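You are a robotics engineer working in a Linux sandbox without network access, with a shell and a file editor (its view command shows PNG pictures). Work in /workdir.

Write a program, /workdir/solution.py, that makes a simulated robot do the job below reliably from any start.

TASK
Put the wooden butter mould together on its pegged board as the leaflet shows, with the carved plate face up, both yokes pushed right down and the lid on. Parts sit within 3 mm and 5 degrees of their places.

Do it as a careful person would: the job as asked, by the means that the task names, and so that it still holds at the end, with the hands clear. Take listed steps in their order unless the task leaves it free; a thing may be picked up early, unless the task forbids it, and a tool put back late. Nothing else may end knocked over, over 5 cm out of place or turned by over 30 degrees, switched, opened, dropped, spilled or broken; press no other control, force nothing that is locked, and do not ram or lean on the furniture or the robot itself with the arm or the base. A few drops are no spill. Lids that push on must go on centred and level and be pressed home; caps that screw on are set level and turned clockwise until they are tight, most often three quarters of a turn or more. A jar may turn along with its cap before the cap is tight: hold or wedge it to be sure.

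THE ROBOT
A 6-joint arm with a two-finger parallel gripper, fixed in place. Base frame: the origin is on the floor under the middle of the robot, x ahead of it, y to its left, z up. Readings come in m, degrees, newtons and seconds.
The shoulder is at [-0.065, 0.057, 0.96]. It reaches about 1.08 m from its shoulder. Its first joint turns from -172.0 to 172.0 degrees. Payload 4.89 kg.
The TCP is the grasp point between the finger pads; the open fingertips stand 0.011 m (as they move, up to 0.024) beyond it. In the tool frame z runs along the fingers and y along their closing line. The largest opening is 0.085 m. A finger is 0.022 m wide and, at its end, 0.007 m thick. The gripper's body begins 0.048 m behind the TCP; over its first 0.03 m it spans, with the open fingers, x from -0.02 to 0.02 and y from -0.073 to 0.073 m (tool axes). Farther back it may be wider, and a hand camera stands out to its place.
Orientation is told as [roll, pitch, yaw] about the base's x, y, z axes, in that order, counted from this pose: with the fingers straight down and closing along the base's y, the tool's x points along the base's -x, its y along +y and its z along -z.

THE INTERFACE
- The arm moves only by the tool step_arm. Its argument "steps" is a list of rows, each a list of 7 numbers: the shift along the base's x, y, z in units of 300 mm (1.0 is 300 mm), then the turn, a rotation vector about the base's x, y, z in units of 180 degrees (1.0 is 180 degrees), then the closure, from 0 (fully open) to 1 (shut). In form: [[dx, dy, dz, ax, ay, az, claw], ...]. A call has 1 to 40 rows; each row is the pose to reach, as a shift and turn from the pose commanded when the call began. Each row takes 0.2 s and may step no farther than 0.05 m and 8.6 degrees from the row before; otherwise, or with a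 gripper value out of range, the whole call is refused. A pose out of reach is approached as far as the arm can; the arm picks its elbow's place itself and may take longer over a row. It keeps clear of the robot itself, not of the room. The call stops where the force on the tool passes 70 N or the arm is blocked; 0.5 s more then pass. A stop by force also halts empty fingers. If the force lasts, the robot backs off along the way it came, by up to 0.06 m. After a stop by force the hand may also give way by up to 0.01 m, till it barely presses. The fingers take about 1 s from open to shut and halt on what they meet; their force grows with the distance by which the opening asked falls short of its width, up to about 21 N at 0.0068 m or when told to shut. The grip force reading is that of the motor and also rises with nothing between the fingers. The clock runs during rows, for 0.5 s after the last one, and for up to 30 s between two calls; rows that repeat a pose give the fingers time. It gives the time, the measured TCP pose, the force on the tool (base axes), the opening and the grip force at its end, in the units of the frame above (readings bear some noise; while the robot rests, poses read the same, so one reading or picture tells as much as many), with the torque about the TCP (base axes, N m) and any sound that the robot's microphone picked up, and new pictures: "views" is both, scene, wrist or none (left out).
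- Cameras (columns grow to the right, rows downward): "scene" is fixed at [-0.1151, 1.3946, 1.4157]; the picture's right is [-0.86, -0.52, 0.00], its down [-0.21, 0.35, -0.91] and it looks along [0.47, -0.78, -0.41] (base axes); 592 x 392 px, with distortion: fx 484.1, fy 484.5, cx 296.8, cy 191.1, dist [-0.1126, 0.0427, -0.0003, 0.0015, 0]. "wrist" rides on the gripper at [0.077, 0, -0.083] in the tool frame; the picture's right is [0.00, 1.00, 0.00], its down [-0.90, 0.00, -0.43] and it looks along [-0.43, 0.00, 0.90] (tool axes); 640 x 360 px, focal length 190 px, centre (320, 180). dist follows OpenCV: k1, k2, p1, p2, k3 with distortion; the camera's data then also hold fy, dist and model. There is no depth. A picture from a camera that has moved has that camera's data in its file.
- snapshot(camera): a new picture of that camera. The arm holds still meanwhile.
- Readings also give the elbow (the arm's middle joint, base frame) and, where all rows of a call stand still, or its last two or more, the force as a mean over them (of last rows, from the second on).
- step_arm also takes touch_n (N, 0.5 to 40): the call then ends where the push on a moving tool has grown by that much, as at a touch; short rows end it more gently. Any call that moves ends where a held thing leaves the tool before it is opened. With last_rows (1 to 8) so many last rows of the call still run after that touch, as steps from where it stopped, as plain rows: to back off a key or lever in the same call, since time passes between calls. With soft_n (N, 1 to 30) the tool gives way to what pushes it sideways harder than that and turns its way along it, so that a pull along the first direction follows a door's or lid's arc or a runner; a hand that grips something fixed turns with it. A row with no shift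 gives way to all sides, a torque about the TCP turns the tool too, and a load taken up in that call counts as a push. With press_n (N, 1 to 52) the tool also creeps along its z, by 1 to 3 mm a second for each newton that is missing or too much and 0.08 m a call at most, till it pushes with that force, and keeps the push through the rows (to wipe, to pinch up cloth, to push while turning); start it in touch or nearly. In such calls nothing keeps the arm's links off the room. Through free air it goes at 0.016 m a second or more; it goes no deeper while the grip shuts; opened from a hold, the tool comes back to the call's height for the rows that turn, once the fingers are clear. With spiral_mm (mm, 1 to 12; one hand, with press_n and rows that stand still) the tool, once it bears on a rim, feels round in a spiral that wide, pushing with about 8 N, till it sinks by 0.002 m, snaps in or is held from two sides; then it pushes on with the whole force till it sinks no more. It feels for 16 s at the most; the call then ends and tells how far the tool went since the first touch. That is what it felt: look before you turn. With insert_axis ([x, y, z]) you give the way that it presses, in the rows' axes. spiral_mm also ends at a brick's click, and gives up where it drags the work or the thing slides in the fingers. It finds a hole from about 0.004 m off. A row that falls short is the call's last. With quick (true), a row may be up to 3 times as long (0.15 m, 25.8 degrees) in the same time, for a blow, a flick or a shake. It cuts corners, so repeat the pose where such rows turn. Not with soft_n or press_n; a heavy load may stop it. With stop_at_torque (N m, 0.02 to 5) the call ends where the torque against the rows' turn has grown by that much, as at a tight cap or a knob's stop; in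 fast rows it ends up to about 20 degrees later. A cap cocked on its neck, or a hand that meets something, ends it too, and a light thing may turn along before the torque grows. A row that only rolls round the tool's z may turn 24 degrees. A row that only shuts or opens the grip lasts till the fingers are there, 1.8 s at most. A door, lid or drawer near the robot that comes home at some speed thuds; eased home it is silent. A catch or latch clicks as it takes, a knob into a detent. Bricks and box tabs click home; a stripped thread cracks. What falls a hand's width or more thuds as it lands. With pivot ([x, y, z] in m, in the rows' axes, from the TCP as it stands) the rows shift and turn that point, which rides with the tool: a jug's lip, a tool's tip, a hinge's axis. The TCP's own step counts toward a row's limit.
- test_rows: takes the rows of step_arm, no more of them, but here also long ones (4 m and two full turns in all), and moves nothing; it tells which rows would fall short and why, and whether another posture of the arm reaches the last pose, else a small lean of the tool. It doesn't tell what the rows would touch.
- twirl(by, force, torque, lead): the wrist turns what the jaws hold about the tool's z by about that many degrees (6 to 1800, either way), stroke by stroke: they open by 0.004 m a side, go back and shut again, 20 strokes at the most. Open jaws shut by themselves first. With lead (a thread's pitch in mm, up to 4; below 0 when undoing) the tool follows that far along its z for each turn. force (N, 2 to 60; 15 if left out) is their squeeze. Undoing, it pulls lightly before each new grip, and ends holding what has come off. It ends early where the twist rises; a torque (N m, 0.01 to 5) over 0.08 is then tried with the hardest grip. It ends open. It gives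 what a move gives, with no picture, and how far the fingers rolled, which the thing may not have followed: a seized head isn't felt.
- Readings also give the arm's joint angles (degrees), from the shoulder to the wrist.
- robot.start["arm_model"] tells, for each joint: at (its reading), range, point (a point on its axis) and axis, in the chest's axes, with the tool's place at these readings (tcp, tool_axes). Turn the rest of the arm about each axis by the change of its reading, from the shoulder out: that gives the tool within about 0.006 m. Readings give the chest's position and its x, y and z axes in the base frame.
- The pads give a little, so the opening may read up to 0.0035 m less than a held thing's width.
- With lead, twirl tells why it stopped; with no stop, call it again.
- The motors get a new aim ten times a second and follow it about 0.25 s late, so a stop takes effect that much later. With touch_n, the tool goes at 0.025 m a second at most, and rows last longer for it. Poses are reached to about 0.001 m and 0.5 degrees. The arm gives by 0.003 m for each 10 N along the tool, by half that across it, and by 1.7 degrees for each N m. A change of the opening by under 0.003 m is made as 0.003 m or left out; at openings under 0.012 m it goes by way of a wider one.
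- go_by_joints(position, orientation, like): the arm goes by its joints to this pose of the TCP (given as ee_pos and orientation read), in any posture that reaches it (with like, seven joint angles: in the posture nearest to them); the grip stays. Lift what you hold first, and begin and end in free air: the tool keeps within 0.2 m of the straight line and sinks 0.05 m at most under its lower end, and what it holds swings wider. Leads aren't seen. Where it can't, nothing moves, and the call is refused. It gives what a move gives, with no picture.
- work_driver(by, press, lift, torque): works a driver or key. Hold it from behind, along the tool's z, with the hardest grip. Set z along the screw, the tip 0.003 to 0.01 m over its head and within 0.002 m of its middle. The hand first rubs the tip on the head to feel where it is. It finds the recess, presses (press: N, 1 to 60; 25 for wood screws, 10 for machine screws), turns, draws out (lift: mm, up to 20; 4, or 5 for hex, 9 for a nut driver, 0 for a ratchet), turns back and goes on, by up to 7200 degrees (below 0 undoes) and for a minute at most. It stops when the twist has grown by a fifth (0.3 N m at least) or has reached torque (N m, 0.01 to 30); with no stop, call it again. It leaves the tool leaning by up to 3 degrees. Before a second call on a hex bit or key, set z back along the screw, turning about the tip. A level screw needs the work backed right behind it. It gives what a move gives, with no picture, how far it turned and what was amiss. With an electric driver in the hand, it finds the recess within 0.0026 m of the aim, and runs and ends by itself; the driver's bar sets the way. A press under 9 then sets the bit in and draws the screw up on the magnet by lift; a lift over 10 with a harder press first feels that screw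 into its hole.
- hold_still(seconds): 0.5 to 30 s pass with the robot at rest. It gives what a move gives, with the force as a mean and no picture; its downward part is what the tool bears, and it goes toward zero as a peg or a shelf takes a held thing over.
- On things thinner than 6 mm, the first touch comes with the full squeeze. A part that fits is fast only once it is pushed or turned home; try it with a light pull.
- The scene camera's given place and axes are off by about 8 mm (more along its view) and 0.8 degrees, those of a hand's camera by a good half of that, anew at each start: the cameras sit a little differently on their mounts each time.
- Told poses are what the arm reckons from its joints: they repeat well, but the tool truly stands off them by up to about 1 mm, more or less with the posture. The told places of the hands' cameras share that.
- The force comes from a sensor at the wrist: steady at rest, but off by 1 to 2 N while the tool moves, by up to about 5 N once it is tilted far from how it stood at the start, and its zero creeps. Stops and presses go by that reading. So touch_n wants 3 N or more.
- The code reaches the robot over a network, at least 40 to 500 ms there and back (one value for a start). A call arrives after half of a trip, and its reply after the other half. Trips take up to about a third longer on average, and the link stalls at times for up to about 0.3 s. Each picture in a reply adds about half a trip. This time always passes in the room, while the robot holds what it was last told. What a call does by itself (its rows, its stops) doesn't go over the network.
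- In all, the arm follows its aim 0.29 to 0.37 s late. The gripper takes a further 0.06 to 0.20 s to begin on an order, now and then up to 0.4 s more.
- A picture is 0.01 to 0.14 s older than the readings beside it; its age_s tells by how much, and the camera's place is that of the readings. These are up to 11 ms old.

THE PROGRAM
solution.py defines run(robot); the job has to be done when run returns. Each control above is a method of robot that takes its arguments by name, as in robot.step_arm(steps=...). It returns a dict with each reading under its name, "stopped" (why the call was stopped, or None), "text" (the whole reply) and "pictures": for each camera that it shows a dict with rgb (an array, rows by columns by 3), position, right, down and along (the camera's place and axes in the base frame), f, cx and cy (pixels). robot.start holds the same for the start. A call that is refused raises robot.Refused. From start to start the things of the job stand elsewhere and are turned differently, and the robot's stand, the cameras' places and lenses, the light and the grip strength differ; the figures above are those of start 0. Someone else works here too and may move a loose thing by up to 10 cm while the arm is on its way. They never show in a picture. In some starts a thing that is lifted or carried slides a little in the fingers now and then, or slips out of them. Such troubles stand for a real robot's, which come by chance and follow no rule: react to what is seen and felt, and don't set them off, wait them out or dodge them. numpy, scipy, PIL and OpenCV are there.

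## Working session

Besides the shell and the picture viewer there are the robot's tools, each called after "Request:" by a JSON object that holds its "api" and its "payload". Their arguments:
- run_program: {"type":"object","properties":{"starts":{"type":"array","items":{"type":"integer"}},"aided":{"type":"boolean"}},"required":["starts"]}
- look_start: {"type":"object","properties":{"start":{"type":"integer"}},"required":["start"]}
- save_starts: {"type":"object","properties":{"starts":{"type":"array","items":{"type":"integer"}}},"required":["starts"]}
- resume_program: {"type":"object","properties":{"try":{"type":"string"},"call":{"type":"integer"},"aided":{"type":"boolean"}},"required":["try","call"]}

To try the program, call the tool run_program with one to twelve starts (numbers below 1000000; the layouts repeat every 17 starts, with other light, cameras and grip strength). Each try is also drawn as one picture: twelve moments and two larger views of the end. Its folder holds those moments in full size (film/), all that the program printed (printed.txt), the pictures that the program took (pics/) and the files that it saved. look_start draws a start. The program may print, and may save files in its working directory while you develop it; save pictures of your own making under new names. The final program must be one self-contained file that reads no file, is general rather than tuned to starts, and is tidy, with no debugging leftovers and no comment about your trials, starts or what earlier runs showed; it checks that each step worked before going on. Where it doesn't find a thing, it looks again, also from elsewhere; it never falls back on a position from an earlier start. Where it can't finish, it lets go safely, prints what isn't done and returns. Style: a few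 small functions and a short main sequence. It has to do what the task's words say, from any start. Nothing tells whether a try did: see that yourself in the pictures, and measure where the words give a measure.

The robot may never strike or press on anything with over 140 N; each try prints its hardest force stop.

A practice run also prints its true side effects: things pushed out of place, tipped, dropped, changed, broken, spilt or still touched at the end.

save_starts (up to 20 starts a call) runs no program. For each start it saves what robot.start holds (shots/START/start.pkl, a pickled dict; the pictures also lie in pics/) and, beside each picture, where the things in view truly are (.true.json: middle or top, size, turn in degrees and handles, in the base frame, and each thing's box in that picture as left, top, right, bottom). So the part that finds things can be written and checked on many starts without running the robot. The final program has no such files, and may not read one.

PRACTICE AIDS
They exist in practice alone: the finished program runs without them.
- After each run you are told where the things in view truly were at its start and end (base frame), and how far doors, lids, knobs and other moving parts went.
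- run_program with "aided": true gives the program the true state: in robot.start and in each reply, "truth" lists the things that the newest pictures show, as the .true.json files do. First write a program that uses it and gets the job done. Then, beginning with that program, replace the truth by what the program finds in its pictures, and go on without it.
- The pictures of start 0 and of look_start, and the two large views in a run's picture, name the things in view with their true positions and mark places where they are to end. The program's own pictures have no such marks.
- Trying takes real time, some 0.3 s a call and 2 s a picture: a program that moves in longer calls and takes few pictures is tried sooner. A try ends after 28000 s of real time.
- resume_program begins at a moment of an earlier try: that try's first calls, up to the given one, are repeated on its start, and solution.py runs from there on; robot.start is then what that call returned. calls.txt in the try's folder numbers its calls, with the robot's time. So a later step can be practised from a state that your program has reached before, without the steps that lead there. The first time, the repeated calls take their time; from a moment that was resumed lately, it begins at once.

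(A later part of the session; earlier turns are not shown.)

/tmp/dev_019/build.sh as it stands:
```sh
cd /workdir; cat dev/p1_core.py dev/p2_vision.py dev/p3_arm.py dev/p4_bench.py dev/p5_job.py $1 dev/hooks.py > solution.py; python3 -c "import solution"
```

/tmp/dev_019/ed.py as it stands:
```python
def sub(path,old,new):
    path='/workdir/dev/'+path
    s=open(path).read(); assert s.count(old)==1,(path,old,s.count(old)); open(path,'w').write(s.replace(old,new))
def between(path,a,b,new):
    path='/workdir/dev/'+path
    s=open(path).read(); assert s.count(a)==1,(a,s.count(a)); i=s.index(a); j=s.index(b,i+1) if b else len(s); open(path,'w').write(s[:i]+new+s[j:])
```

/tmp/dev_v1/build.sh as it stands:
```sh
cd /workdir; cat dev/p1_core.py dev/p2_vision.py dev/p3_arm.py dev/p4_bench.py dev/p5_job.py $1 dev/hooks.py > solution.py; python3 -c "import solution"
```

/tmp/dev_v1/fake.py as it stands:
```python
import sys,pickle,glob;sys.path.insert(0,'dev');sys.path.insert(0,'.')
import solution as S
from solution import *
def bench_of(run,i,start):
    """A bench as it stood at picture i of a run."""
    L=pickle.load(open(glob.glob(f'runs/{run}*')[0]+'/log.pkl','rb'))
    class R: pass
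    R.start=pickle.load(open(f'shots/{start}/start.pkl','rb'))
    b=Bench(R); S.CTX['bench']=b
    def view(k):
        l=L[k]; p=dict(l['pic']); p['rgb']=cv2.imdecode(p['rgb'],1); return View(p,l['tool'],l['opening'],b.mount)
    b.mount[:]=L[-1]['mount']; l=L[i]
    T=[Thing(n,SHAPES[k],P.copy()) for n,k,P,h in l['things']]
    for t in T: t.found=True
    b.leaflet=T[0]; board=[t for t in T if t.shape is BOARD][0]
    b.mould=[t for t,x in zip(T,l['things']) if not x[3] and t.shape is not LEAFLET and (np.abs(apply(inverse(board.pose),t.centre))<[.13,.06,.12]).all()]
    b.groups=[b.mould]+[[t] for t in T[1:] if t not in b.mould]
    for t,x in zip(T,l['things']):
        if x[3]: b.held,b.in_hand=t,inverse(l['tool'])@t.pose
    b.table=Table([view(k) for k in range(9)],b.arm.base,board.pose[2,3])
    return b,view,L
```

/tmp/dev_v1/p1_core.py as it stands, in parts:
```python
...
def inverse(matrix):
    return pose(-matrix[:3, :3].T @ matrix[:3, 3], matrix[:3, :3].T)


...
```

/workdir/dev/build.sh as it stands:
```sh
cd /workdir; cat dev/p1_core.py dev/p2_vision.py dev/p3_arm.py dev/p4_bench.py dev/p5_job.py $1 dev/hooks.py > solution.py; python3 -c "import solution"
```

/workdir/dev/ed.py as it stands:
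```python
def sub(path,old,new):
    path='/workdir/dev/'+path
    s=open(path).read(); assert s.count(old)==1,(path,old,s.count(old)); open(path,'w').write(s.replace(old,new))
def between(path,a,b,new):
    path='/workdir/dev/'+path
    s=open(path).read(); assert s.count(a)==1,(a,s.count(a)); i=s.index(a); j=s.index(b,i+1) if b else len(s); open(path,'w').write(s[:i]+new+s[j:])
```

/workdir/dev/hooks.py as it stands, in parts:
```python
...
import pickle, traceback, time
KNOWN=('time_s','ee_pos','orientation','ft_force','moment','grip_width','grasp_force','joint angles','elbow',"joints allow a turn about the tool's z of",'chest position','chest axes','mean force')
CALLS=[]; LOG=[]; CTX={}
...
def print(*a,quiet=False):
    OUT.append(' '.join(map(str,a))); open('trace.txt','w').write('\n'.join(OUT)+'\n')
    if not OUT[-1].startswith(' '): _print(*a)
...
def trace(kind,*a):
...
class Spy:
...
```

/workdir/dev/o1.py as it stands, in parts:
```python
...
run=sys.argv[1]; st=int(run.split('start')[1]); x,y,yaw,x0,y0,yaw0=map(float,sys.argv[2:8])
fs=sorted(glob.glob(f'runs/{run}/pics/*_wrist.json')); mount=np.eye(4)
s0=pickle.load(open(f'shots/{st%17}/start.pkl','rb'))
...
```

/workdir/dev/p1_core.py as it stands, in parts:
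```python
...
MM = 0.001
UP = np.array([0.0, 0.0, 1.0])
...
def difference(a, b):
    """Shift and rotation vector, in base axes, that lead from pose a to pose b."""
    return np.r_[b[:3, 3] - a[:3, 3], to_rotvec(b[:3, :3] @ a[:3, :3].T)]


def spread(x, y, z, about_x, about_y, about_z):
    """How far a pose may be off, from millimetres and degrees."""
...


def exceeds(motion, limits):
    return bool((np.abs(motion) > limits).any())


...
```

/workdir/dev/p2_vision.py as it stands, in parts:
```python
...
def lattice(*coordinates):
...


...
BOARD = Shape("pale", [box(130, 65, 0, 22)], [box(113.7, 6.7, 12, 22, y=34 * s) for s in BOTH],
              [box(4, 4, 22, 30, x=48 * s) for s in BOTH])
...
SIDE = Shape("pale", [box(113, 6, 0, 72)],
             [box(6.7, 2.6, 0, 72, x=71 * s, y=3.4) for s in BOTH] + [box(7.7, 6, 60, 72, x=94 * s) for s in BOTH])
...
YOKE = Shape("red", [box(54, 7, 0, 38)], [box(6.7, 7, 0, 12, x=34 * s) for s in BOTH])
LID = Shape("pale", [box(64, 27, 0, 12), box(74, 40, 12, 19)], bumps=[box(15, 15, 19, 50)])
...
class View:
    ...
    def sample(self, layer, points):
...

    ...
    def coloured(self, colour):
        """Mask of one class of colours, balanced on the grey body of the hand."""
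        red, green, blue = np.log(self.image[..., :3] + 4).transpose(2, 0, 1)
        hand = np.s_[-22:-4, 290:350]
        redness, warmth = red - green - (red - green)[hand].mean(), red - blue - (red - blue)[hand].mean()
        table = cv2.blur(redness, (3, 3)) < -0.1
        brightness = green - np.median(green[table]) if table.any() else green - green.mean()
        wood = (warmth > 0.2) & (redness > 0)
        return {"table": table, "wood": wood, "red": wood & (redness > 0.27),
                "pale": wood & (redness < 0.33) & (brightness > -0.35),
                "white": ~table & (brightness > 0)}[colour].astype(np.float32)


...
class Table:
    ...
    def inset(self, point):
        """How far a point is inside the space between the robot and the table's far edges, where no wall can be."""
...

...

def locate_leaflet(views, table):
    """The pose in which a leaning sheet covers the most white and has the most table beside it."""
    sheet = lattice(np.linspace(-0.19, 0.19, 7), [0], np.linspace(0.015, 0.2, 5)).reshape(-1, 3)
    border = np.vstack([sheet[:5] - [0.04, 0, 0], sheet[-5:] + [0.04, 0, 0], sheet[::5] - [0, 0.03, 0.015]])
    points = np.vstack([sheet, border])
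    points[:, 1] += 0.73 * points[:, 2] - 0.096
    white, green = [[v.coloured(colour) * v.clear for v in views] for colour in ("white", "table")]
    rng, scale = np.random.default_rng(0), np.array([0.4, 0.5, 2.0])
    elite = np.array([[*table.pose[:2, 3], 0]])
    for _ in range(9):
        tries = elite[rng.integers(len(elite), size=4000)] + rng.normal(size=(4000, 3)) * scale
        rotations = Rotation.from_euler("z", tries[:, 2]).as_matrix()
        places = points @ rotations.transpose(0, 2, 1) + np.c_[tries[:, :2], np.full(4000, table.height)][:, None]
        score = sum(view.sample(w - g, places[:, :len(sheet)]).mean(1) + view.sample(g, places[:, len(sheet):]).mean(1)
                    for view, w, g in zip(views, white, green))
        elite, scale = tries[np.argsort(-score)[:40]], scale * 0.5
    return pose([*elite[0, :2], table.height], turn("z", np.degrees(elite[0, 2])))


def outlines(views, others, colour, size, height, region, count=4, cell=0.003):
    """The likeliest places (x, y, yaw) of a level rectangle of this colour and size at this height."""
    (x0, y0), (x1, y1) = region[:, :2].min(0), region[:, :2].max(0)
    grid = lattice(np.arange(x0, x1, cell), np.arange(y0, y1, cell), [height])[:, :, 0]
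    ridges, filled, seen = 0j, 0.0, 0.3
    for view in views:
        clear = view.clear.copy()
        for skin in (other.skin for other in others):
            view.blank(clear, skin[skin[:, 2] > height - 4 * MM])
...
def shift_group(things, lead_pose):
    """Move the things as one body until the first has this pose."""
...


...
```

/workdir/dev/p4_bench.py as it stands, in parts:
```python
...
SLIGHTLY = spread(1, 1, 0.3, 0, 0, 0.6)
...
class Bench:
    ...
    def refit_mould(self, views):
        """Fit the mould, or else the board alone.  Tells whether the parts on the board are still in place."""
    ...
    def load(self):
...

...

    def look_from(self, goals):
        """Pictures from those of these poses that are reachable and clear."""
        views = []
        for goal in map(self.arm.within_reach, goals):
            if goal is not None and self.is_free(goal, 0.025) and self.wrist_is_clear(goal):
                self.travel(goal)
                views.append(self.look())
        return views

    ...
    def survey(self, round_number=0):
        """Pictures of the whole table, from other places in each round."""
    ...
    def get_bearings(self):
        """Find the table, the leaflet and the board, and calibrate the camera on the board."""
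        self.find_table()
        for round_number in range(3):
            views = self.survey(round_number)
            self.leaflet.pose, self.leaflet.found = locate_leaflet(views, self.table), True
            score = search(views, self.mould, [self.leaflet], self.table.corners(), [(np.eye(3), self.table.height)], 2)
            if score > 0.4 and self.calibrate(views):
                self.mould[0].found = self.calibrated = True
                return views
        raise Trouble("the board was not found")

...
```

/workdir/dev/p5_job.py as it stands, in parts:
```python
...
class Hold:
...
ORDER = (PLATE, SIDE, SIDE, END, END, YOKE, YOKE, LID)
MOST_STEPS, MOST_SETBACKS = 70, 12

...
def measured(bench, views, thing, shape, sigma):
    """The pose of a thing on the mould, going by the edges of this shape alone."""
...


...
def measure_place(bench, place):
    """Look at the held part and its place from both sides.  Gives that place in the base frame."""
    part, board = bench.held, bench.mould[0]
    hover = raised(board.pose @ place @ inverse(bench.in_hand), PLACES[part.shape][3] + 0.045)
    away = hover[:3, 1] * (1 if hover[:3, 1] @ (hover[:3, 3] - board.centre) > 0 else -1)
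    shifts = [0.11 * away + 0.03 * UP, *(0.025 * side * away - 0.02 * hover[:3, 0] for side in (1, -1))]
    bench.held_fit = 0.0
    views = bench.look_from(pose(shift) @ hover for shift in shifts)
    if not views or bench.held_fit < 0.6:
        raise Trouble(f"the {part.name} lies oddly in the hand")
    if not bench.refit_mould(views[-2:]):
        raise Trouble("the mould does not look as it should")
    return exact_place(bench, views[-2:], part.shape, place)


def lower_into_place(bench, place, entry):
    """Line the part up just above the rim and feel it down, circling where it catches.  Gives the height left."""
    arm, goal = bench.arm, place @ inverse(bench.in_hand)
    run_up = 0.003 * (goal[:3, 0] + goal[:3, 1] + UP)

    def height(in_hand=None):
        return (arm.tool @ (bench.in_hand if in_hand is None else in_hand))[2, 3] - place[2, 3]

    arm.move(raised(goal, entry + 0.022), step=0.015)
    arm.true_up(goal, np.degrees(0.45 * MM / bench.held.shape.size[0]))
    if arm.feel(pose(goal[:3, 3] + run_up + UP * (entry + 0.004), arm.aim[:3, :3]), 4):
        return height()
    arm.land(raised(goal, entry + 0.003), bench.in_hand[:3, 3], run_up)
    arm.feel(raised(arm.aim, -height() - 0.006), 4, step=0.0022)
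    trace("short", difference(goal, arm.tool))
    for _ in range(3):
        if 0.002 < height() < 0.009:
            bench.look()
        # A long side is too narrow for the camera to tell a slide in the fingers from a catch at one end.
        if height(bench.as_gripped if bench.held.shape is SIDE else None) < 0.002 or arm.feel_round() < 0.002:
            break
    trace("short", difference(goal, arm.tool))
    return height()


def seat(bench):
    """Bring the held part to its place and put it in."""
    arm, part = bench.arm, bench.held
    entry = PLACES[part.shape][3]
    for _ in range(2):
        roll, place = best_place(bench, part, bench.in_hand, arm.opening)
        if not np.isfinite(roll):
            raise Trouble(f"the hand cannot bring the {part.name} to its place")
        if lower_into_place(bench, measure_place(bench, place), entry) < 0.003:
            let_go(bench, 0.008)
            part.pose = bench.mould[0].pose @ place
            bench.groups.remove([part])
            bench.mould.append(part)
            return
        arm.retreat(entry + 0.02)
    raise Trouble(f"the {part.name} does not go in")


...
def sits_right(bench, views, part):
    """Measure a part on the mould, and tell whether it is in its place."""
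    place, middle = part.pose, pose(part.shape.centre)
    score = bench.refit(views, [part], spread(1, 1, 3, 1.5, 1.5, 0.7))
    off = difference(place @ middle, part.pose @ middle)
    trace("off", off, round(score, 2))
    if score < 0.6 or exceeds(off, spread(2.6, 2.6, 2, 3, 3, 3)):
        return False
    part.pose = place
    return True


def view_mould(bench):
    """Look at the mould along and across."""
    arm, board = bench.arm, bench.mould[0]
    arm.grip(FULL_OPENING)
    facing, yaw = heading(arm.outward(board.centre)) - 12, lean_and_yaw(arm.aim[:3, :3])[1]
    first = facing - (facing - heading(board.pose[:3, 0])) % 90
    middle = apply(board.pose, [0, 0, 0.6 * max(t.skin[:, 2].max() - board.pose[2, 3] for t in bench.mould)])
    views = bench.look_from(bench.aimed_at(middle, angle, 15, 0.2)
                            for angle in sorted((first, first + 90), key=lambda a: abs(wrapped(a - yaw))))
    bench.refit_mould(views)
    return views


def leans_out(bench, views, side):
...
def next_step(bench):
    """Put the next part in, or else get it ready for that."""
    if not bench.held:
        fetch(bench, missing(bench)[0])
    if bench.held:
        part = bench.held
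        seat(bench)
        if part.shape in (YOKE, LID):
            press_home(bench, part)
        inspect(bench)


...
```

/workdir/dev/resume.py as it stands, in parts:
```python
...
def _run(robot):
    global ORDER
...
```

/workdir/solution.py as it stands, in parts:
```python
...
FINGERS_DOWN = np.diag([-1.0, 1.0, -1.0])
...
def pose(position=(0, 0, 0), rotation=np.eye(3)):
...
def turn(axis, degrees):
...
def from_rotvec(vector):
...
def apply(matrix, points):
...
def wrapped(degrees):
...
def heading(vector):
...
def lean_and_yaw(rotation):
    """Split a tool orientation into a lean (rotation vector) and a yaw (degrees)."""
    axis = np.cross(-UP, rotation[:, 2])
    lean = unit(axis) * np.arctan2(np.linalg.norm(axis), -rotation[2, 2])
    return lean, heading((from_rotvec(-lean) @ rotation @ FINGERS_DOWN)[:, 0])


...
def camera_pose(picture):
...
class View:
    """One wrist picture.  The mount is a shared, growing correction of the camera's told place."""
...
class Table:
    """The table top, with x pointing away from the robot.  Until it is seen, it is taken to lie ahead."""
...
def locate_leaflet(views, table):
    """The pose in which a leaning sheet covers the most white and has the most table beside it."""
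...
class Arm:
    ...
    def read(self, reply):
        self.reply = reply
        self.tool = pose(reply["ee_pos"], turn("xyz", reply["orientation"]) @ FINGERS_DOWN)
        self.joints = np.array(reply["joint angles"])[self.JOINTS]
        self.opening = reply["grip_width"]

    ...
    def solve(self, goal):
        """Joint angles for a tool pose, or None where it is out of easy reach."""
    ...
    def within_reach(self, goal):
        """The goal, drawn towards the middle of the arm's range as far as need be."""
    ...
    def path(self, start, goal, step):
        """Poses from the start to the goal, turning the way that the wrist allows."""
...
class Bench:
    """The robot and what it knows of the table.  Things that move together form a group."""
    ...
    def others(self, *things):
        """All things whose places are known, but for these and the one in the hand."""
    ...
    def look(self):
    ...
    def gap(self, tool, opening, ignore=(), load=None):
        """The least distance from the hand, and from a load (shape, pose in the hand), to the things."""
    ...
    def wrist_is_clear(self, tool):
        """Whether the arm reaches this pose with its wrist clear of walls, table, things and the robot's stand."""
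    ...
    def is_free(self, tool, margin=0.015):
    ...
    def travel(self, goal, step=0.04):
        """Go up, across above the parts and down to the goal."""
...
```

```bash
cd /workdir; cat dev/p1.py; for n in 057 072 074 115 117 120; do python3 -c "
import json;j=json.load(open('runs/024_start48/pics/${n}_wrist.json'));print($n,j['position'],j['right'],j['along'])"; done
```

```text
import sys,time;sys.path.insert(0,'dev')
from fake import *
for sh,n in ((PLATE,'plate'),(SIDE,'side'),(END,'end'),(YOKE,'yoke'),(LID,'lid')):
    out=[]; t0=time.time()
    for up in [*np.eye(3),*-np.eye(3)]:
        out.append(f"{up.astype(int).tolist()}:{len(handlings(sh,tuple(up),True))}/{len(handlings(sh,tuple(up),False))}")
    S._print(n,*out,round(time.time()-t0,1))
def plan(run,pic,shape):
    b,view,L=bench_of(run,pic,int(run.split('start')[1])%17)
    for p in [t for t in b.others(*b.mould) if t.shape is shape]:
        S.take=lambda *a:None; S.set_down=lambda *a:None; S.approach=lambda b,p,h:(_ for _ in ()).throw(StopIteration(np.round(lean_and_yaw((p.pose@h.pose)[:3,:3])[0],2)))
        t0=time.time(); S.OUT.clear()
        try: r=rearrange(b,p,True) or rearrange(b,p,False) or drag(b,p)
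        except Exception as e: r=repr(e.__cause__ or e)
        S._print(run,np.round(p.centre,2),upward_axis(p.pose),r,S.OUT,round(time.time()-t0,1))
plan('020_start2',62,SIDE); plan('020_start4',49,SIDE); plan('020_start6',104,YOKE); plan('020_start0',28,PLATE); plan('015_start24',15,PLATE)
115 [0.7316, 0.2747, 0.9528] [-0.9947, -0.1034, -0.0012] [-0.0438, 0.4315, -0.9011]
117 [0.6443, 0.2859, 0.9226] [-0.9946, -0.1033, -0.0014] [-0.0436, 0.4315, -0.901]
120 [0.5944, 0.2805, 0.9227] [-0.9946, -0.1033, -0.0013] [-0.0436, 0.4318, -0.9009]  File "<string>", line 2
    import json;j=json.load(open('runs/024_start48/pics/057_wrist.json'));print(057,j['position'],j['right'],j['along'])
                                                                                ^
SyntaxError: leading zeros in decimal integer literals are not permitted; use an 0o prefix for octal integers
  File "<string>", line 2
    import json;j=json.load(open('runs/024_start48/pics/072_wrist.json'));print(072,j['position'],j['right'],j['along'])
                                                                                ^
SyntaxError: leading zeros in decimal integer literals are not permitted; use an 0o prefix for octal integers
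  File "<string>", line 2
    import json;j=json.load(open('runs/024_start48/pics/074_wrist.json'));print(074,j['position'],j['right'],j['along'])
                                                                                ^
SyntaxError: leading zeros in decimal integer literals are not permitted; use an 0o prefix for octal integers
```

```bash
cd /workdir; cat >> dev/hooks.py <<'EOF'
def _look_from(self,goals):
    views=[]
    for g0 in goals:
        goal=self.arm.within_reach(g0)
        if goal is not None and self.is_free(goal,0.025) and self.wrist_is_clear(goal):
            self.travel(goal); views.append(self.look())
        else:
            near=goal is not None and min(self.others(),key=lambda t:self.gap(goal,self.arm.opening,[o for o in self.others() if o is not t],self.load)).name
            print('     skipped view',np.round(g0[:3,3],3).tolist(),goal is not None and (round(self.gap(goal,self.arm.opening,load=self.load),4),near,self.wrist_is_clear(goal),np.round(self.arm.solve(goal)).tolist()))
    return views
Bench.look_from=_look_from
EOF
sh dev/build.sh; echo "MOST_STEPS=2" >> solution.py
```

```text
(no output)
```

Request:
{"api": "run_program", "payload": {"starts": [48], "aided": true}}

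```text
start 48: the program ran to its end; ended at 121 s after 65 calls; force stops 0; side effects: none; picture: runs/026_start48/film.png
truly, at the start (base frame, m): mould board middle [0.615, 0.341, 0.755], turned 96.0 degrees; carved plate middle [0.926, -0.182, 0.748], turned -114.0 degrees; long mould side middle [0.763, 0.53, 0.786], turned -82.0 degrees; short mould end middle [0.829, 0.11, 0.781], turned -64.0 degrees; locking yoke middle [0.675, 0.619, 0.759], turned 149.0 degrees; long mould side middle [0.821, 0.538, 0.786], turned 98.0 degrees; short mould end middle [0.854, 0.057, 0.781], turned -64.0 degrees; locking yoke middle [0.63, 0.506, 0.759], turned -83.0 degrees; mould lid middle [0.648, -0.047, 0.765], turned -34.0 degrees
truly, at the end (base frame, m): mould board middle [0.615, 0.341, 0.755], turned 96.0 degrees; carved plate middle [0.615, 0.342, 0.77], turned -84.0 degrees; long mould side middle [0.763, 0.53, 0.786], turned -82.0 degrees; short mould end middle [0.829, 0.11, 0.781], turned -64.0 degrees; locking yoke middle [0.675, 0.619, 0.759], turned 149.0 degrees; long mould side middle [0.821, 0.538, 0.786], turned 98.0 degrees; short mould end middle [0.854, 0.057, 0.781], turned -64.0 degrees; locking yoke middle [0.63, 0.506, 0.759], turned -83.0 degrees; mould lid middle [0.648, -0.047, 0.765], turned -34.0 degrees; long draining holder middle [0.792, 0.534, 0.751], turned -82.0 degrees; short draining holder middle [0.841, 0.084, 0.751], turned -64.0 degrees
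Not done. Still to be fitted: long side, long side, end, end, yoke, yoke, lid.
calls 65 pictures 22 robot time 120.6 cpu 18
```

```bash
cd /workdir; cut -c1-170 runs/025_start48/trace.txt | tail -42
```

```text
cut: runs/025_start48/trace.txt: No such file or directory
```

```bash
cd /workdir; cut -c1-170 runs/026_start48/trace.txt | tail -38; python3 - <<'EOF'
import json,glob
for n in ('049','057','072'):
    j=json.load(open(f'runs/024_start48/pics/{n}_wrist.json'));print(n,j['position'],j['right'],j['along'])
EOF
```

```text
  [14] fit long sidex3 0.91 at [763.0, 529.4, 749.5] yaw -81.54 up [0.0, 0.0, 1.0]
  [14] fit endx3 0.92 at [853.5, 57.2, 749.4] yaw 25.85 up [0.0, 0.0, 1.0]
  [14] fit yokex1 0.91 at [674.9, 618.6, 739.5] yaw 59.36 up [0.0, 0.0, 1.0]
  [14] fit yokex1 0.85 at [629.3, 506.2, 739.6] yaw 7.24 up [0.0, 0.0, 1.0]
  [15] fit platex1 0.95 at [925.6, -181.8, 739.5] yaw 66.28 up [0.0, 0.0, 1.0]
     carving 0.53 0.89
  [16] fit platex1 0.94 at [925.4, -181.9, 739.3] yaw 66.28 up [0.0, 0.0, 1.0]
     carving 0.49 0.79
  [17] fit platex1 0.94 at [723.2, 352.7, 844.9] yaw 95.76 up [0.0, -0.0, 1.0]
  [17] fit platex1 0.91 at [723.1, 352.8, 844.0] yaw 95.94 up [0.0, -0.0, 1.0]
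  [17] fit platex1 0.79 at [723.1, 352.8, 844.0] yaw 95.97 up [-0.0, -0.0, 1.0]
     slid 0.94 0.91 0.79 [0. 0. 0. 0. 0. 0.]
     in hand [0.07, -0.16, 24.13] [-0.0, 0.2, -0.03]
  [18] fit platex1 0.94 at [636.7, 363.3, 814.7] yaw 95.74 up [0.0, -0.0, 1.0]
  [18] fit platex1 0.94 at [636.7, 363.3, 814.3] yaw 95.77 up [0.0, -0.0, 1.0]
  [18] fit platex1 0.94 at [636.7, 363.4, 814.2] yaw 95.79 up [0.0, -0.0, 1.0]
     slid 0.94 0.94 0.94 [0. 0. 0. 0. 0. 0.]
     in hand [0.07, -0.21, 24.19] [-0.0, 0.21, -0.03]
  [19] fit platex1 0.94 at [586.8, 358.5, 814.7] yaw 95.76 up [0.0, -0.0, 1.0]
  [19] fit platex1 0.94 at [586.8, 358.6, 814.3] yaw 95.75 up [0.0, -0.0, 1.0]
  [19] fit platex1 0.94 at [586.8, 358.6, 814.2] yaw 95.74 up [0.0, -0.0, 1.0]
     slid 0.94 0.94 0.94 [0. 0. 0. 0. 0. 0.]
     in hand [0.0, -0.16, 24.26] [-0.0, 0.21, -0.03]
  [19] fit boardx1 0.98 at [614.6, 341.2, 739.8] yaw 95.92 up [0.0, 0.0, 1.0]
     local 0.98 [-0.02 -0.03 -0.01  0.    0.   -0.02]
     yaw 0.17
     creep 2.55 3.23 -0.00 -0.02 0.10 0.17
     creep -0.05 -0.37 0.00 -0.02 0.10 0.17
     creep 0.05 0.83 0.00 -0.02 0.10 0.17
     creep 0.15 -0.37 0.00 -0.02 0.10 0.17
     creep 0.15 -0.27 0.00 -0.02 0.10 0.17
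     short [-0.3, -0.4, -0.3] [0.4, -0.2, -0.3] [0.05, 0.07, 0.02]
     short [-0.3, -0.4, -0.3] [0.4, -0.2, -0.3] [0.05, 0.07, 0.02]
  [21] fit boardx2 0.96 at [614.3, 341.6, 739.6] yaw 95.91 up [0.0, 0.0, 1.0]
  [21] fit platex1 0.96 at [613.9, 342.0, 761.3] yaw 95.87 up [0.0, -0.0, 1.0]
     off -0.48 0.39 -0.32 0.17 -0.20 -0.05 0.96
Not done. Still to be fitted: long side, long side, end, end, yoke, yoke, lid.
calls 65 pictures 22 robot time 120.6 cpu 18
049 [0.8954, -0.2509, 0.8478] [-0.9167, 0.3995, 0.0021] [0.1695, 0.3937, -0.9035]
057 [0.7311, 0.2741, 0.952] [-0.9952, -0.0985, 0.0024] [-0.0446, 0.4282, -0.9027]
072 [0.6254, 0.2325, 0.9306] [-0.9945, -0.1046, -0.0023] [-0.0662, 0.6462, -0.7604]
```

```bash
cd /workdir; cat > dev/replay.py <<'EOF'
"""replay.py RUN NPICS: run the dev build on the recorded pictures with an ideal arm"""
import sys,glob,json,pickle;sys.path.insert(0,'.')
import solution as S
from solution import *
run=sys.argv[1]; st=int(run.split('start')[1]); N=int(sys.argv[2])
fs=sorted(glob.glob(f'runs/{run}/pics/*_wrist.json'))[1:]
class Done(BaseException): pass
class R:
    Refused=type('Refused',(Exception,),{})
    start=pickle.load(open(f'shots/{st}/start.pkl','rb')); n=0
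    def reply(s,T,w):
        b=S.CTX['bench']; j=b.arm.solve(T); j=b.arm.joints if j is None else j
        return {'ee_pos':T[:3,3].tolist(),'orientation':Rotation.from_matrix(T[:3,:3]@FINGERS_DOWN).as_euler('xyz',degrees=True).tolist(),'joint angles':np.insert(j,2,0),'grip_width':w,'stopped':None,'text':'','ft_force':[0]*3,'moment':[0]*3}
    def step_arm(s,steps,**k):
        b=S.CTX['bench']; r=np.array(steps[-1]); T=pose(b.arm.aim[:3,3]+r[:3]*.3,from_rotvec(r[3:6]*np.pi)@b.arm.aim[:3,:3]); w=(1-r[6])*.085
        if r[6]==1: w=b.arm.opening if b.held else max(0,b.arm.opening-0.0245)
        return s.reply(T,w)
    def snapshot(s,camera):
        if s.n>=N: raise Done
        f=fs[s.n]; s.n+=1; p=json.load(open(f)); p['rgb']=cv2.imread(f[:-4]+'png')[...,::-1].copy()
        b=S.CTX['bench']; d=np.linalg.norm((b.arm.tool@b.camera_in_hand)[:3,3]-p['position'])
        if d>0.004: S.print(f'     DIVERGES by {d:.3f} at {s.n-1}')
        return {'pictures':{'wrist':p}}
try: S._run(S.Spy(R()))
except Done: pass
pickle.dump(S.LOG,open('log.pkl','wb'))
EOF
sh dev/build.sh; python3 dev/replay.py 024_start48 19; cut -c1-170 trace.txt | tail -40
```

```text
  !! call 1 [''] [0.514, 0.1695, 1.1383] 0.085
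  !! call 2 [''] [0.514, 0.1695, 1.1383] 0.085
  !! call 3 [''] [0.514, 0.1695, 1.1383] 0.085
  !! call 4 [''] [0.582173913043483, 0.21752871205906515, 1.0599999999999103] 0.085
  !! call 6 [''] [0.6572961977781303, 0.1638335158817113, 1.05999999999988] 0.085
  !! call 8 [''] [0.6809053678514012, 0.15925405879772056, 1.0599999999998735] 0.085
  !! call 10 [''] [0.6300000405311585, 0.5149999749660492, 1.06] 0.085
  !! call 12 [''] [0.6300000405311584, 0.2449999749660492, 1.06] 0.085
  !! call 14 [''] [0.6300000405311583, -0.025000025033950796, 1.06] 0.085
  !! call 16 [''] [0.8500000405311584, -0.025000025033950823, 1.06] 0.085
  !! call 18 [''] [0.8500000405311584, 0.2449999749660492, 1.06] 0.085
  !! call 20 [''] [0.7662155694203033, 0.46040911125540374, 1.06] 0.085
  !! call 22 [''] [0.7738567699579765, 0.5062581820068903, 0.9149498069968436] 0.085
     DIVERGES by 0.227 at 9
  !! call 24 [''] [0.7980215090237801, 0.5077862924070139, 0.8674498069968436] 0.085
     DIVERGES by 0.245 at 10
  !! call 26 [''] [0.7421314821457307, 0.5407672748079911, 0.8763560069205093] 0.085
     DIVERGES by 0.200 at 11
  !! call 28 [''] [0.7618184067305689, 0.5101718890446262, 0.8763560069205093] 0.085
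     DIVERGES by 0.265 at 12
  !! call 30 [''] [0.8296757693864439, 0.48283174612507884, 0.8763560069205093] 0.085
     DIVERGES by 0.280 at 13
  !! call 32 [''] [0.7881599887077937, 0.529976823625156, 0.8674498069968436] 0.085
     DIVERGES by 0.254 at 14
  [14] fit boardx1 0.48 at [805.3, 539.2, 739.2] yaw 98.13 up [0.0, 0.0, 1.0]
  !! call 34 [''] [0.7376151339869051, 0.49152194634097135, 1.06] 0.085
     DIVERGES by 0.758 at 15
  !! call 36 [''] [0.7700000405311584, 0.2449999749660492, 1.06] 0.085
     DIVERGES by 0.560 at 16
  !! call 38 [''] [0.7700000405311583, -0.025000025033950823, 1.06] 0.085
     DIVERGES by 0.402 at 17
  !! call 40 [''] [0.5500000405311584, -0.025000025033950768, 1.06] 0.085
     DIVERGES by 0.399 at 18
  !! call 42 [''] [0.5500000405311585, 0.24499997496604925, 1.06] 0.085
```

```bash
cd /workdir; cat > /tmp/a.py <<'EOF'
import sys,pickle;sys.path.insert(0,'.')
from solution import *
import solution as S
for f in ('log.pkl','runs/026_start48/log.pkl'):
    L=pickle.load(open(f,'rb'))
    for i in (9,15):
        S._print(f,i,[(n,np.round(P[:3,3],3).tolist(),round(heading(P[:3,0]))) for n,k,P,h in L[i]['things']][:2])
L=pickle.load(open('log.pkl','rb'))
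ims=[cv2.imdecode(L[i]['pic']['rgb'],1)[...,::-1] for i in range(3,9)]
cv2.imwrite('m0.png',cv2.resize(np.vstack([np.hstack(ims[:3]),np.hstack(ims[3:])]),None,fx=.7,fy=.7,interpolation=cv2.INTER_AREA))
EOF
python3 /tmp/a.py
```

```text
log.pkl 9 [('leaflet', [0.595, 0.372, 0.74], 95)]
log.pkl 15 [('leaflet', [0.595, 0.372, 0.74], 95)]
runs/026_start48/log.pkl 9 [('leaflet', [1.073, 0.302, 0.74], -84)]
runs/026_start48/log.pkl 15 [('leaflet', [1.065, 0.293, 0.74], -82), ('board', [0.615, 0.341, 0.74], 96)]
```

View /workdir/m0.png

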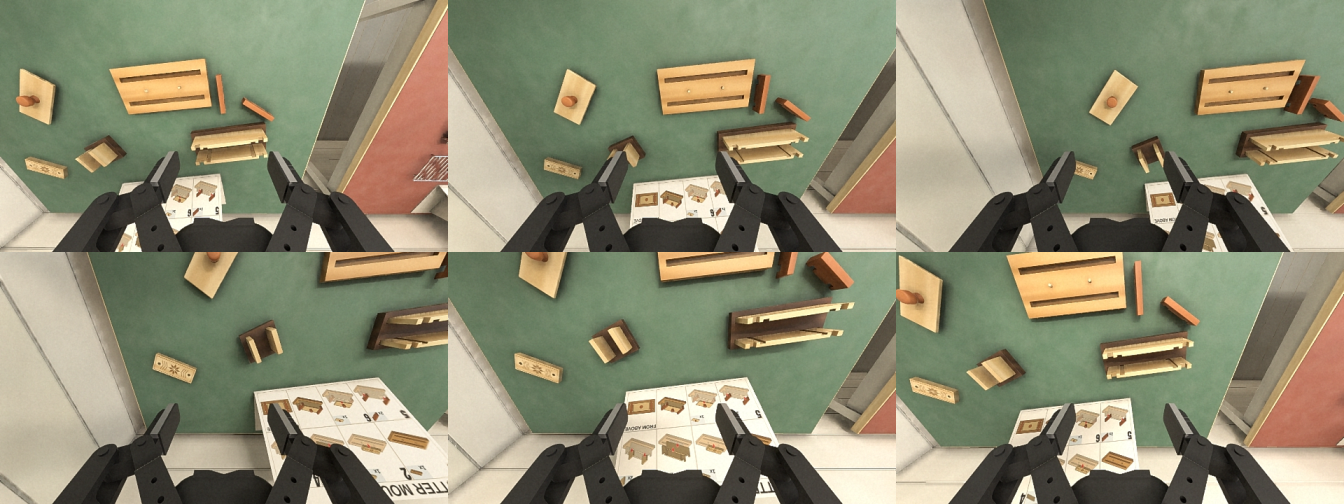

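```bash
cd /workdir; nproc; cat > dev/l1.py <<'EOF'
import sys,glob,json,pickle,os;sys.path.insert(0,'.')
import solution as S
from solution import *
from multiprocessing import Pool
cv2.setNumThreads(1)
s0=pickle.load(open('shots/0/start.pkl','rb'))
cih=inverse(pose(s0['ee_pos'],turn('xyz',s0['orientation'])@FINGERS_DOWN))@camera_pose(s0['pictures']['wrist'])
def view(f,mount=np.eye(4)):
    p=json.load(open(f)); p['rgb']=cv2.imread(f[:-4]+'png')[...,::-1].copy()
    return View(p,camera_pose(p)@inverse(cih),0.085,mount)
def truth(st):
    for f in glob.glob(f'shots/{st%17}/pics/*.true.json'):
        for t in json.load(open(f))['things']:
            if 'leaflet' in t['name']: return t
def surveys(run):
    fs=sorted(glob.glob(run+'/pics/*_wrist.json')); hi=[]
    for f in fs:
        j=json.load(open(f)); hi.append(abs(j['position'][2]-1.143)<0.006 and abs(j['along'][2]+0.902)<0.01)
    G=[]
    for i,f in enumerate(fs):
        if hi[i] and i>3:
            if not G or G[-1][-1]!=fs[i-1] or len(G[-1])==6: G.append([])
            G[-1].append(f)
    return fs[:4],[g for g in G if len(g)>=4][:3]
def test(run):
    st=int(run.split('start')[1]); t=truth(st); first,G=surveys(run); out=[]
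    if not t or not G: return []
    for g in G:
        V=[view(f) for f in g]; table=Table([view(f) for f in first+G[0]],np.array([-0.065,0.057,0]))
        for k in range(3):
            tb=copy.copy(table); tb.pose=pose([0.01*k,-0.02*k,0])@tb.pose
            P=S.locate_leaflet(V,tb); d=apply(inverse(pose(t['centre'],turn('z',t['yaw']))),P[:3,3])
            out.append((run,os.path.basename(g[0])[:3],*np.round(d[:2]*1e3),round(wrapped(heading(P[:3,0])-t['yaw']))))
    return out
if __name__=='__main__':
    if len(sys.argv)>1: exec(open(sys.argv[1]).read(),vars(S))
    runs=[r for r in sorted(glob.glob('runs/0*')) if int(r[5:8])>=10]
    R=[x for o in Pool(os.cpu_count()).map(test,runs) for x in o]; A=np.array([r[2:] for r in R]); m=np.median(A,0)
    bad=(np.abs(A-m)>[45,30,8]).any(1)
    S._print(len(R),'median',m,'bad',bad.sum(),'p90',np.percentile(np.abs(A-m),90,axis=0),'max ok',np.abs(A-m)[~bad].max(0))
    for r in [r for r,b in zip(R,bad) if b][:25]: S._print(r[0],r[1],[float(x) for x in r[2:]])
EOF
time OMP_NUM_THREADS=1 python3 dev/l1.py
```

```text
2
9 median [ 6. -9.  1.] bad 3 p90 [744. 120.  97.] max ok [ 6. 14.  4.]
runs/019_start29 014 [750.0, -129.0, -96.0]
runs/019_start29 014 [750.0, -128.0, -96.0]
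runs/019_start29 014 [750.0, -129.0, -96.0]
real	0m7.123s
user	0m6.007s
sys	0m0.359s
```

```bash
cd /workdir; ls shots | tr '\n' ' '; python3 - <<'EOF'
import sys;sys.path.insert(0,'dev')
from l1 import *
S._print([(k,truth(k) and (truth(k)['centre'][:2],truth(k)['yaw'])) for k in range(17)])
for r in sorted(glob.glob('runs/0*'))[-34:]:
    fs=sorted(glob.glob(r+'/pics/*_wrist.json'))
    S._print(r[5:],len(fs),[len(g) for g in surveys(r)[1]],[json.load(open(f))['position'][2] for f in fs[3:6]],end='; ') if 1 else 0
EOF
```

```text
0 1 10 11 12 13 14 15 16 2 3 4 48 5 6 7 8 9 [(0, None), (1, None), (2, None), (3, None), (4, None), (5, None), (6, None), (7, None), (8, None), (9, None), (10, None), (11, None), (12, ([0.971, 0.257], -93.0)), (13, None), (14, None), (15, None), (16, None)]
014_start22 72 [6] [1.1427, 1.1428, 1.1423]; 014_start23 82 [5, 6] [1.1435, 1.1425, 1.1424]; 015_start24 169 [6, 6, 6] [1.1423, 1.1431, 1.1432]; 015_start25 66 [6, 6, 6] [1.1428, 1.1429, 1.1427]; 015_start26 79 [6, 6] [1.1426, 1.1429, 1.1433]; 015_start27 72 [6] [1.1422, 1.1425, 1.1426]; 015_start28 75 [6] [1.1428, 1.143, 1.1426]; 016_start24 7 [] [0.9573, 0.9567, 0.933]; 017_start24 7 [] [0.9576, 0.9569, 0.9332]; 018_start24 26 [] [0.9575, 0.9572, 0.9334]; 019_start29 71 [5] [1.1425, 1.1424, 1.1426]; 019_start30 157 [6, 6, 6] [1.1425, 1.1425, 1.1422]; 019_start31 84 [6, 6] [1.1431, 1.1425, 1.1434]; 019_start32 149 [6, 6, 6] [1.1429, 1.1423, 1.1427]; 019_start33 91 [6, 6] [1.1432, 1.1428, 1.1426]; 019_start37 78 [6, 6] [1.1431, 1.1427, 1.1432]; 019_start42 70 [6] [1.1433, 1.1431, 1.1434]; 020_start0 323 [6, 6, 6] [1.1427, 1.1425, 1.1429]; 020_start2 153 [6, 6, 6] [1.1422, 1.1425, 1.142]; 020_start4 148 [6, 6, 6] [1.143, 1.1428, 1.142]; 020_start6 295 [5, 6, 4] [1.1427, 1.1425, 1.1429]; 021_start2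 3 [] []; 022_start0 215 [6, 6, 6] [1.1426, 1.1425, 1.1429]; 022_start2 308 [6, 6, 6] [1.1425, 1.1423, 1.1422]; 022_start4 86 [6, 6] [1.1432, 1.1432, 1.1431]; 022_start7 317 [6, 6, 6] [1.1425, 1.1425, 1.1433]; 023_start7 57 [] [1.1435, 1.1422, 1.1424]; 024_start43 127 [6, 6, 6] [1.1428, 1.1427, 1.1433]; 024_start44 118 [6, 6, 6] [1.1399, 1.1398, 1.1394]; 024_start45 105 [6, 6, 6] [1.1429, 1.1427, 1.143]; 024_start46 82 [6, 6] [1.1429, 1.143, 1.1428]; 024_start47 75 [6] [1.1427, 1.1423, 1.1425]; 024_start48 119 [6, 6, 6] [1.1433, 1.1431, 1.1431]; 026_start48 23 [6] [1.1432, 1.1425, 1.1428]; 
```

```bash
cd /workdir; python3 - <<'EOF'
s=open('dev/l1.py').read()
s=s.replace("if not t or not G: return []","if not G: return []")
s=s.replace("P=S.locate_leaflet(V,tb); d=apply(inverse(pose(t['centre'],turn('z',t['yaw']))),P[:3,3])","P=S.locate_leaflet(V,tb)")
s=s.replace("*np.round(d[:2]*1e3),round(wrapped(heading(P[:3,0])-t['yaw']))))","*np.round(P[:2,3]*1e3),round(heading(P[:3,0])),st%17,round(table.inset(P[:3,3])*1e3),round(wrapped(heading(P[:3,0])+90-table.yaw))))")
s=s.replace("A=np.array([r[2:] for r in R]); m=np.median(A,0)","A=np.array([r[2:5] for r in R]); K=np.array([r[5] for r in R]); m=np.array([np.median(A[K==k],0) for k in K])\n    S._print({int(k):np.median(np.array([r[2:] for r in R])[K==k],0)[[0,1,2,4,5]].astype(int).tolist() for k in set(K)})")
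s=s.replace("'median',m,","").replace("[45,30,8]","[45,45,8]").replace("int(r[5:8])>=10","int(r[5:8])>=5")
s=s.replace("for r in [r for r,b in zip(R,bad) if b][:25]: S._print(r[0],r[1],[float(x) for x in r[2:]])","S._print([(r[0][5:],r[1],*[int(x) for x in r[2:5]]) for r,b in zip(R,bad) if b][:30])")
open('dev/l1.py','w').write(s)
EOF
time OMP_NUM_THREADS=1 python3 dev/l1.py
```

```text
{0: [921, 203, -89, 199, 1], 1: [948, 371, -86, 165, 2], 2: [983, 243, -95, 184, -5], 3: [658, 37, 92, 167, -172], 4: [1062, 117, -83, 152, 7], 5: [1016, 185, -99, 157, -9], 6: [744, 682, -50, 164, -5], 7: [962, -350, -102, 150, -12], 8: [899, -150, -3, 334, 85], 9: [972, 371, -82, 143, 8], 10: [961, 197, -92, 149, -2], 11: [906, 530, -46, 162, -1], 12: [962, 252, -88, 144, -2], 13: [805, 172, 0, 325, 1], 14: [601, 322, 90, 420, -171], 15: [724, 673, -41, 183, 4], 16: [974, 93, -84, 203, 5]}
243 bad 57 p90 [194.5  64.3  89. ] max ok [21. 38.  6.]
[('012_start20', '040', 226, 434, 92), ('012_start20', '040', 225, 434, 92), ('012_start20', '040', 225, 434, 92), ('012_start20', '231', 1053, 53, -89), ('012_start20', '231', 1053, 53, -89), ('012_start20', '231', 1053, 53, -89), ('014_start23', '013', 573, 524, -32), ('014_start23', '013', 572, 524, -32), ('014_start23', '013', 572, 524, -32), ('015_start25', '014', 719, -214, 78), ('015_start25', '014', 1070, -85, -85), ('015_start25', '014', 719, -214, 78), ('015_start25', '058', 1070, -86, -87), ('015_start25', '058', 729, -214, 80), ('015_start25', '058', 1070, -87, -87), ('015_start25', '083', 729, -214, 80), ('015_start25', '083', 729, -215, 80), ('015_start25', '083', 729, -215, 80), ('019_start29', '014', 803, -485, 171), ('019_start29', '014', 803, -486, 171), ('019_start29', '014', 803, -486, 171), ('019_start30', '013', 611, 160, 89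), ('019_start30', '013', 611, 160, 89), ('019_start30', '013', 611, 159, 89), ('019_start30', '255', 1007, 208, -89), ('019_start30', '255', 1007, 208, -89), ('019_start30', '255', 1006, 186, -89), ('019_start30', '269', 1000, 186, -89), ('019_start30', '269', 1000, 186, -89), ('019_start30', '269', 1000, 185, -89)]
real	1m23.045s
user	2m13.619s
sys	0m2.431s
```

```bash
cd /workdir; python3 - <<'EOF'
import sys; sys.path.insert(0,'dev')
from ed import *
sub('p2_vision.py','"white": ~table & (brightness > 0)}','"white": ~table & (warmth < 0.2) & (brightness > 0)}')
EOF
sh dev/build.sh; time OMP_NUM_THREADS=1 python3 dev/l1.py
```

```text
{0: [921, 205, -89, 199, 1], 1: [948, 371, -85, 165, 3], 2: [983, 241, -95, 183, -5], 3: [1033, 64, -88, 155, -3], 4: [1063, 110, -81, 151, 8], 5: [1016, 184, -99, 157, -9], 6: [747, 689, -51, 158, -6], 7: [961, -346, -101, 151, -11], 8: [1069, -84, -87, 242, 3], 9: [969, 371, -82, 147, 8], 10: [962, 194, -93, 148, -3], 11: [903, 529, -45, 167, 0], 12: [962, 250, -92, 131, -3], 13: [1007, 197, -89, 169, 1], 14: [1072, 302, -83, 140, 7], 15: [720, 683, -42, 178, 3], 16: [974, 92, -84, 203, 6]}
243 bad 10 p90 [15.  14.   4.5] max ok [32. 19.  6.]
[('012_start20', '011', 798, -618, 179), ('012_start20', '040', 225, 434, 92), ('012_start20', '040', 226, 434, 92), ('012_start20', '040', 225, 434, 92), ('019_start29', '014', 803, -486, 171), ('019_start29', '014', 803, -486, 171), ('019_start29', '014', 803, -485, 171), ('019_start37', '028', 221, 406, 94), ('019_start37', '028', 222, 408, 94), ('019_start37', '028', 221, 406, 94)]
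real	1m18.311s
user	2m9.403s
sys	0m2.200s
```

```bash
cd /workdir; python3 - <<'EOF'
import sys; sys.path.insert(0,'dev')
from ed import *
between('p2_vision.py','def locate_leaflet','def outlines','''def locate_leaflet(views, table):
    """The pose on the table in which a leaning sheet covers the most white and has the most table beside it."""
    sheet = lattice(np.linspace(-0.19, 0.19, 7), [0], np.linspace(0.015, 0.2, 5)).reshape(-1, 3)
    border = np.vstack([sheet[:5] - [0.04, 0, 0], sheet[-5:] + [0.04, 0, 0], sheet[::5] - [0, 0.03, 0.015]])
    points = np.vstack([sheet, border])
    points[:, 1] += 0.73 * points[:, 2] - 0.096
    white, green = [[v.coloured(colour) * v.clear for v in views] for colour in ("white", "table")]
    rng, scale, limits = np.random.default_rng(0), np.array([0.4, 0.5, 2.0]), np.r_[table.half - 0.08, np.inf]
    elite = np.zeros((1, 3))
    for _ in range(9):
        tries = (elite[rng.integers(len(elite), size=6000)] + rng.normal(size=(6000, 3)) * scale).clip(-limits, limits)
        rotations = Rotation.from_euler("z", tries[:, 2]).as_matrix()
        places = apply(table.pose, points @ rotations.transpose(0, 2, 1) + (tries * [1, 1, 0])[:, None])
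        score = sum(view.sample(w - g, places[:, :len(sheet)]).mean(1) + view.sample(g, places[:, len(sheet):]).mean(1)
                    for view, w, g in zip(views, white, green))
        elite, scale = tries[np.argsort(-score)[:40]], scale * 0.5
    return table.pose @ pose(elite[0] * [1, 1, 0], turn("z", np.degrees(elite[0, 2])))


''')
s=open('dev/l1.py').read()
s=s.replace("table=Table([view(f) for f in first+G[0]]","table=Table([view(f) for f in first+G[0]*(g is not G[0])]").replace("for k in range(3):","for k in range(2):")
open('dev/l1.py','w').write(s)
EOF
sh dev/build.sh; time OMP_NUM_THREADS=1 python3 dev/l1.py
```

```text
{0: [922, 205, -89, 192, 1], 1: [948, 371, -86, 92, 3], 2: [983, 241, -95, 183, -5], 3: [1041, 53, -93, 151, -3], 4: [1063, 107, -81, 82, 8], 5: [1016, 185, -100, 83, -10], 6: [747, 689, -51, 156, -6], 7: [961, -346, -101, 148, -11], 8: [1069, -84, -87, 177, 3], 9: [969, 372, -81, 147, 9], 10: [962, 194, -93, 147, -3], 11: [903, 529, -44, 163, 0], 12: [976, 251, -92, 85, -2], 13: [1006, 197, -89, 168, 1], 14: [1071, 303, -83, 114, 7], 15: [720, 683, -43, 178, 2], 16: [974, 92, -84, 195, 6]}
162 bad 1 p90 [11.95 11.9   4.  ] max ok [28.  21.5  6. ]
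[('012_start20', '011', 989, 66, -114)]
real	1m11.540s
user	1m57.332s
sys	0m2.241s
```

```bash
cd /workdir; python3 - <<'EOF'
import sys; sys.path.insert(0,'dev')
from ed import *
sub('p2_vision.py','table.half - 0.08','table.half - 0.06')
sub('p4_bench.py','''            views = self.survey(round_number)
            self.leaflet.pose, self.leaflet.found''','''            views = self.survey(round_number)
            self.table = Table(self.views + views, self.arm.base)
            self.leaflet.pose, self.leaflet.found''')
s=open('dev/l1.py').read()
s=s.replace("first+G[0]*(g is not G[0])","first+G[0]")
open('dev/l1.py','w').write(s)
EOF
sh dev/build.sh; time OMP_NUM_THREADS=1 python3 dev/l1.py
```

```text
{0: [922, 204, -89, 197, 1], 1: [948, 371, -86, 165, 3], 2: [983, 241, -95, 183, -5], 3: [1065, 53, -91, 155, -1], 4: [1063, 110, -81, 152, 8], 5: [1015, 184, -100, 157, -10], 6: [747, 689, -51, 158, -6], 7: [962, -348, -101, 149, -11], 8: [1069, -84, -87, 242, 3], 9: [969, 372, -81, 147, 9], 10: [962, 194, -93, 147, -3], 11: [903, 529, -45, 167, 0], 12: [976, 251, -92, 142, -2], 13: [1007, 197, -89, 168, 1], 14: [1071, 302, -82, 141, 7], 15: [720, 683, -42, 178, 3], 16: [974, 92, -84, 203, 6]}
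162 bad 0 p90 [10.5 11.5  3. ] max ok [32.  19.5  6. ]
[]
real	1m7.073s
user	1m51.391s
sys	0m2.474s
```

```bash
cd /workdir; python3 - <<'EOF'
import sys; sys.path.insert(0,'dev')
from ed import *
sub('p4_bench.py','def look_from(self, goals):','def look_from(self, goals, margin=0.025):')
sub('p4_bench.py','self.is_free(goal, 0.025)','self.is_free(goal, margin)')
sub('hooks.py','def _look_from(self,goals):','def _look_from(self,goals,margin=0.025):')
sub('hooks.py','self.is_free(goal,0.025)','self.is_free(goal,margin)')
sub('p5_job.py','views = bench.look_from(pose(shift) @ hover for shift in shifts)','views = bench.look_from([pose(shift) @ hover for shift in shifts], margin=0.012)')
sub('p5_job.py','if not views or bench.held_fit < 0.6:','if len(views) < 2 or bench.held_fit < 0.6:')
sub('p5_job.py','lies oddly in the hand','could not be measured in the hand')
sub('p5_job.py','''    bench.refit_mould(views)
    return views
''','''    bench.refit_mould(views)
    shift_group(bench.mould, measured(bench, views, board, BOARD, SLIGHTLY))
    return views
''')
sub('p5_job.py','''    if score < 0.6 or exceeds(off, spread(2.6, 2.6, 2, 3, 3, 3)):
''','''    if score < 0.6 or np.hypot(*off[:2]) > 2.3 * MM or exceeds(off, spread(3, 3, 2, 3, 3, 3)):
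''')
sub('p5_job.py','''def lower_into_place(bench, place, entry):
    """Line the part up just above the rim and feel it down, circling where it catches.  Gives the height left."""
    arm, goal = bench.arm, place @ inverse(bench.in_hand)
    run_up = 0.003 * (goal[:3, 0] + goal[:3, 1] + UP)
''','''def lower_into_place(bench, place, entry):
    """Line the part up just above the rim and feel it down, circling where it catches.  Tells whether it went in."""
    arm, shape, goal = bench.arm, bench.held.shape, place @ inverse(bench.in_hand)
    run_up = 0.003 * (goal[:3, 0] + goal[:3, 1] + UP)
    slack = 0.0035 if shape in PRESSED_HOME else 0.002
''')
sub('p5_job.py','0.45 * MM / bench.held.shape.size[0]','0.45 * MM / shape.size[0]')
sub('p5_job.py','''arm.aim[:3, :3]), 4):
        return height()
''','''arm.aim[:3, :3]), 4):
        return False
''')
sub('p5_job.py','if 0.002 < height() < 0.009:','if slack < height() < 0.009:')
sub('p5_job.py','if height(bench.as_gripped if bench.held.shape is SIDE else None) < 0.002 or','if height(bench.as_gripped if shape is SIDE else None) < slack or')
sub('p5_job.py','''    trace("short", difference(goal, arm.tool))
    return height()
''','''    trace("short", difference(goal, arm.tool))
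    return height() < slack + MM
''')
sub('p5_job.py','if lower_into_place(bench, measure_place(bench, place), entry) < 0.003:','if lower_into_place(bench, measure_place(bench, place), entry):')
sub('p5_job.py','''MOST_STEPS, MOST''','''PRESSED_HOME = (YOKE, LID)
MOST_STEPS, MOST''')
sub('p5_job.py','''        if part.shape in (YOKE, LID):
''','''        if part.shape in PRESSED_HOME:
''')
EOF
sh dev/build.sh
cat > dev/odd.sh <<'EOF'
for d in "$@"; do echo "== $d"; python3 - $d <<'PY'
import sys,re,math
offs=[];out=[];sh=[]
L=open(sys.argv[1]+'/trace.txt').read().split('\n')
for i,l in enumerate(L):
    l=l.strip()
    if l.startswith('off'):
        m=list(map(float,l.split()[1:])); offs.append((round(math.hypot(*m[:2]),1),m[2],m[6]))
    elif l.startswith('short'): sh.append(eval(l[6:l.index(']')+1])[2])
    elif re.match('skipped|HUNTED|rearrange|drag|Setback|calls|Traceback|.*Error|Not done',l) or l.startswith('!!') and 'left the tool' not in l:
        out.append(re.sub(r'the arm stopped short|; the commanded.*|Setback: |stopped in ','',l)[:130])
print(' max off',max(o[0] for o in offs),'z',max(abs(o[1]) for o in offs),'fit',min(o[2] for o in offs),'short',[(a,b) for a,b in zip(sh[::2],sh[1::2]) if max(a,b)>1.5])
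print(' '+' | '.join(out))
PY
done
EOF
```

```text
(no output)
```

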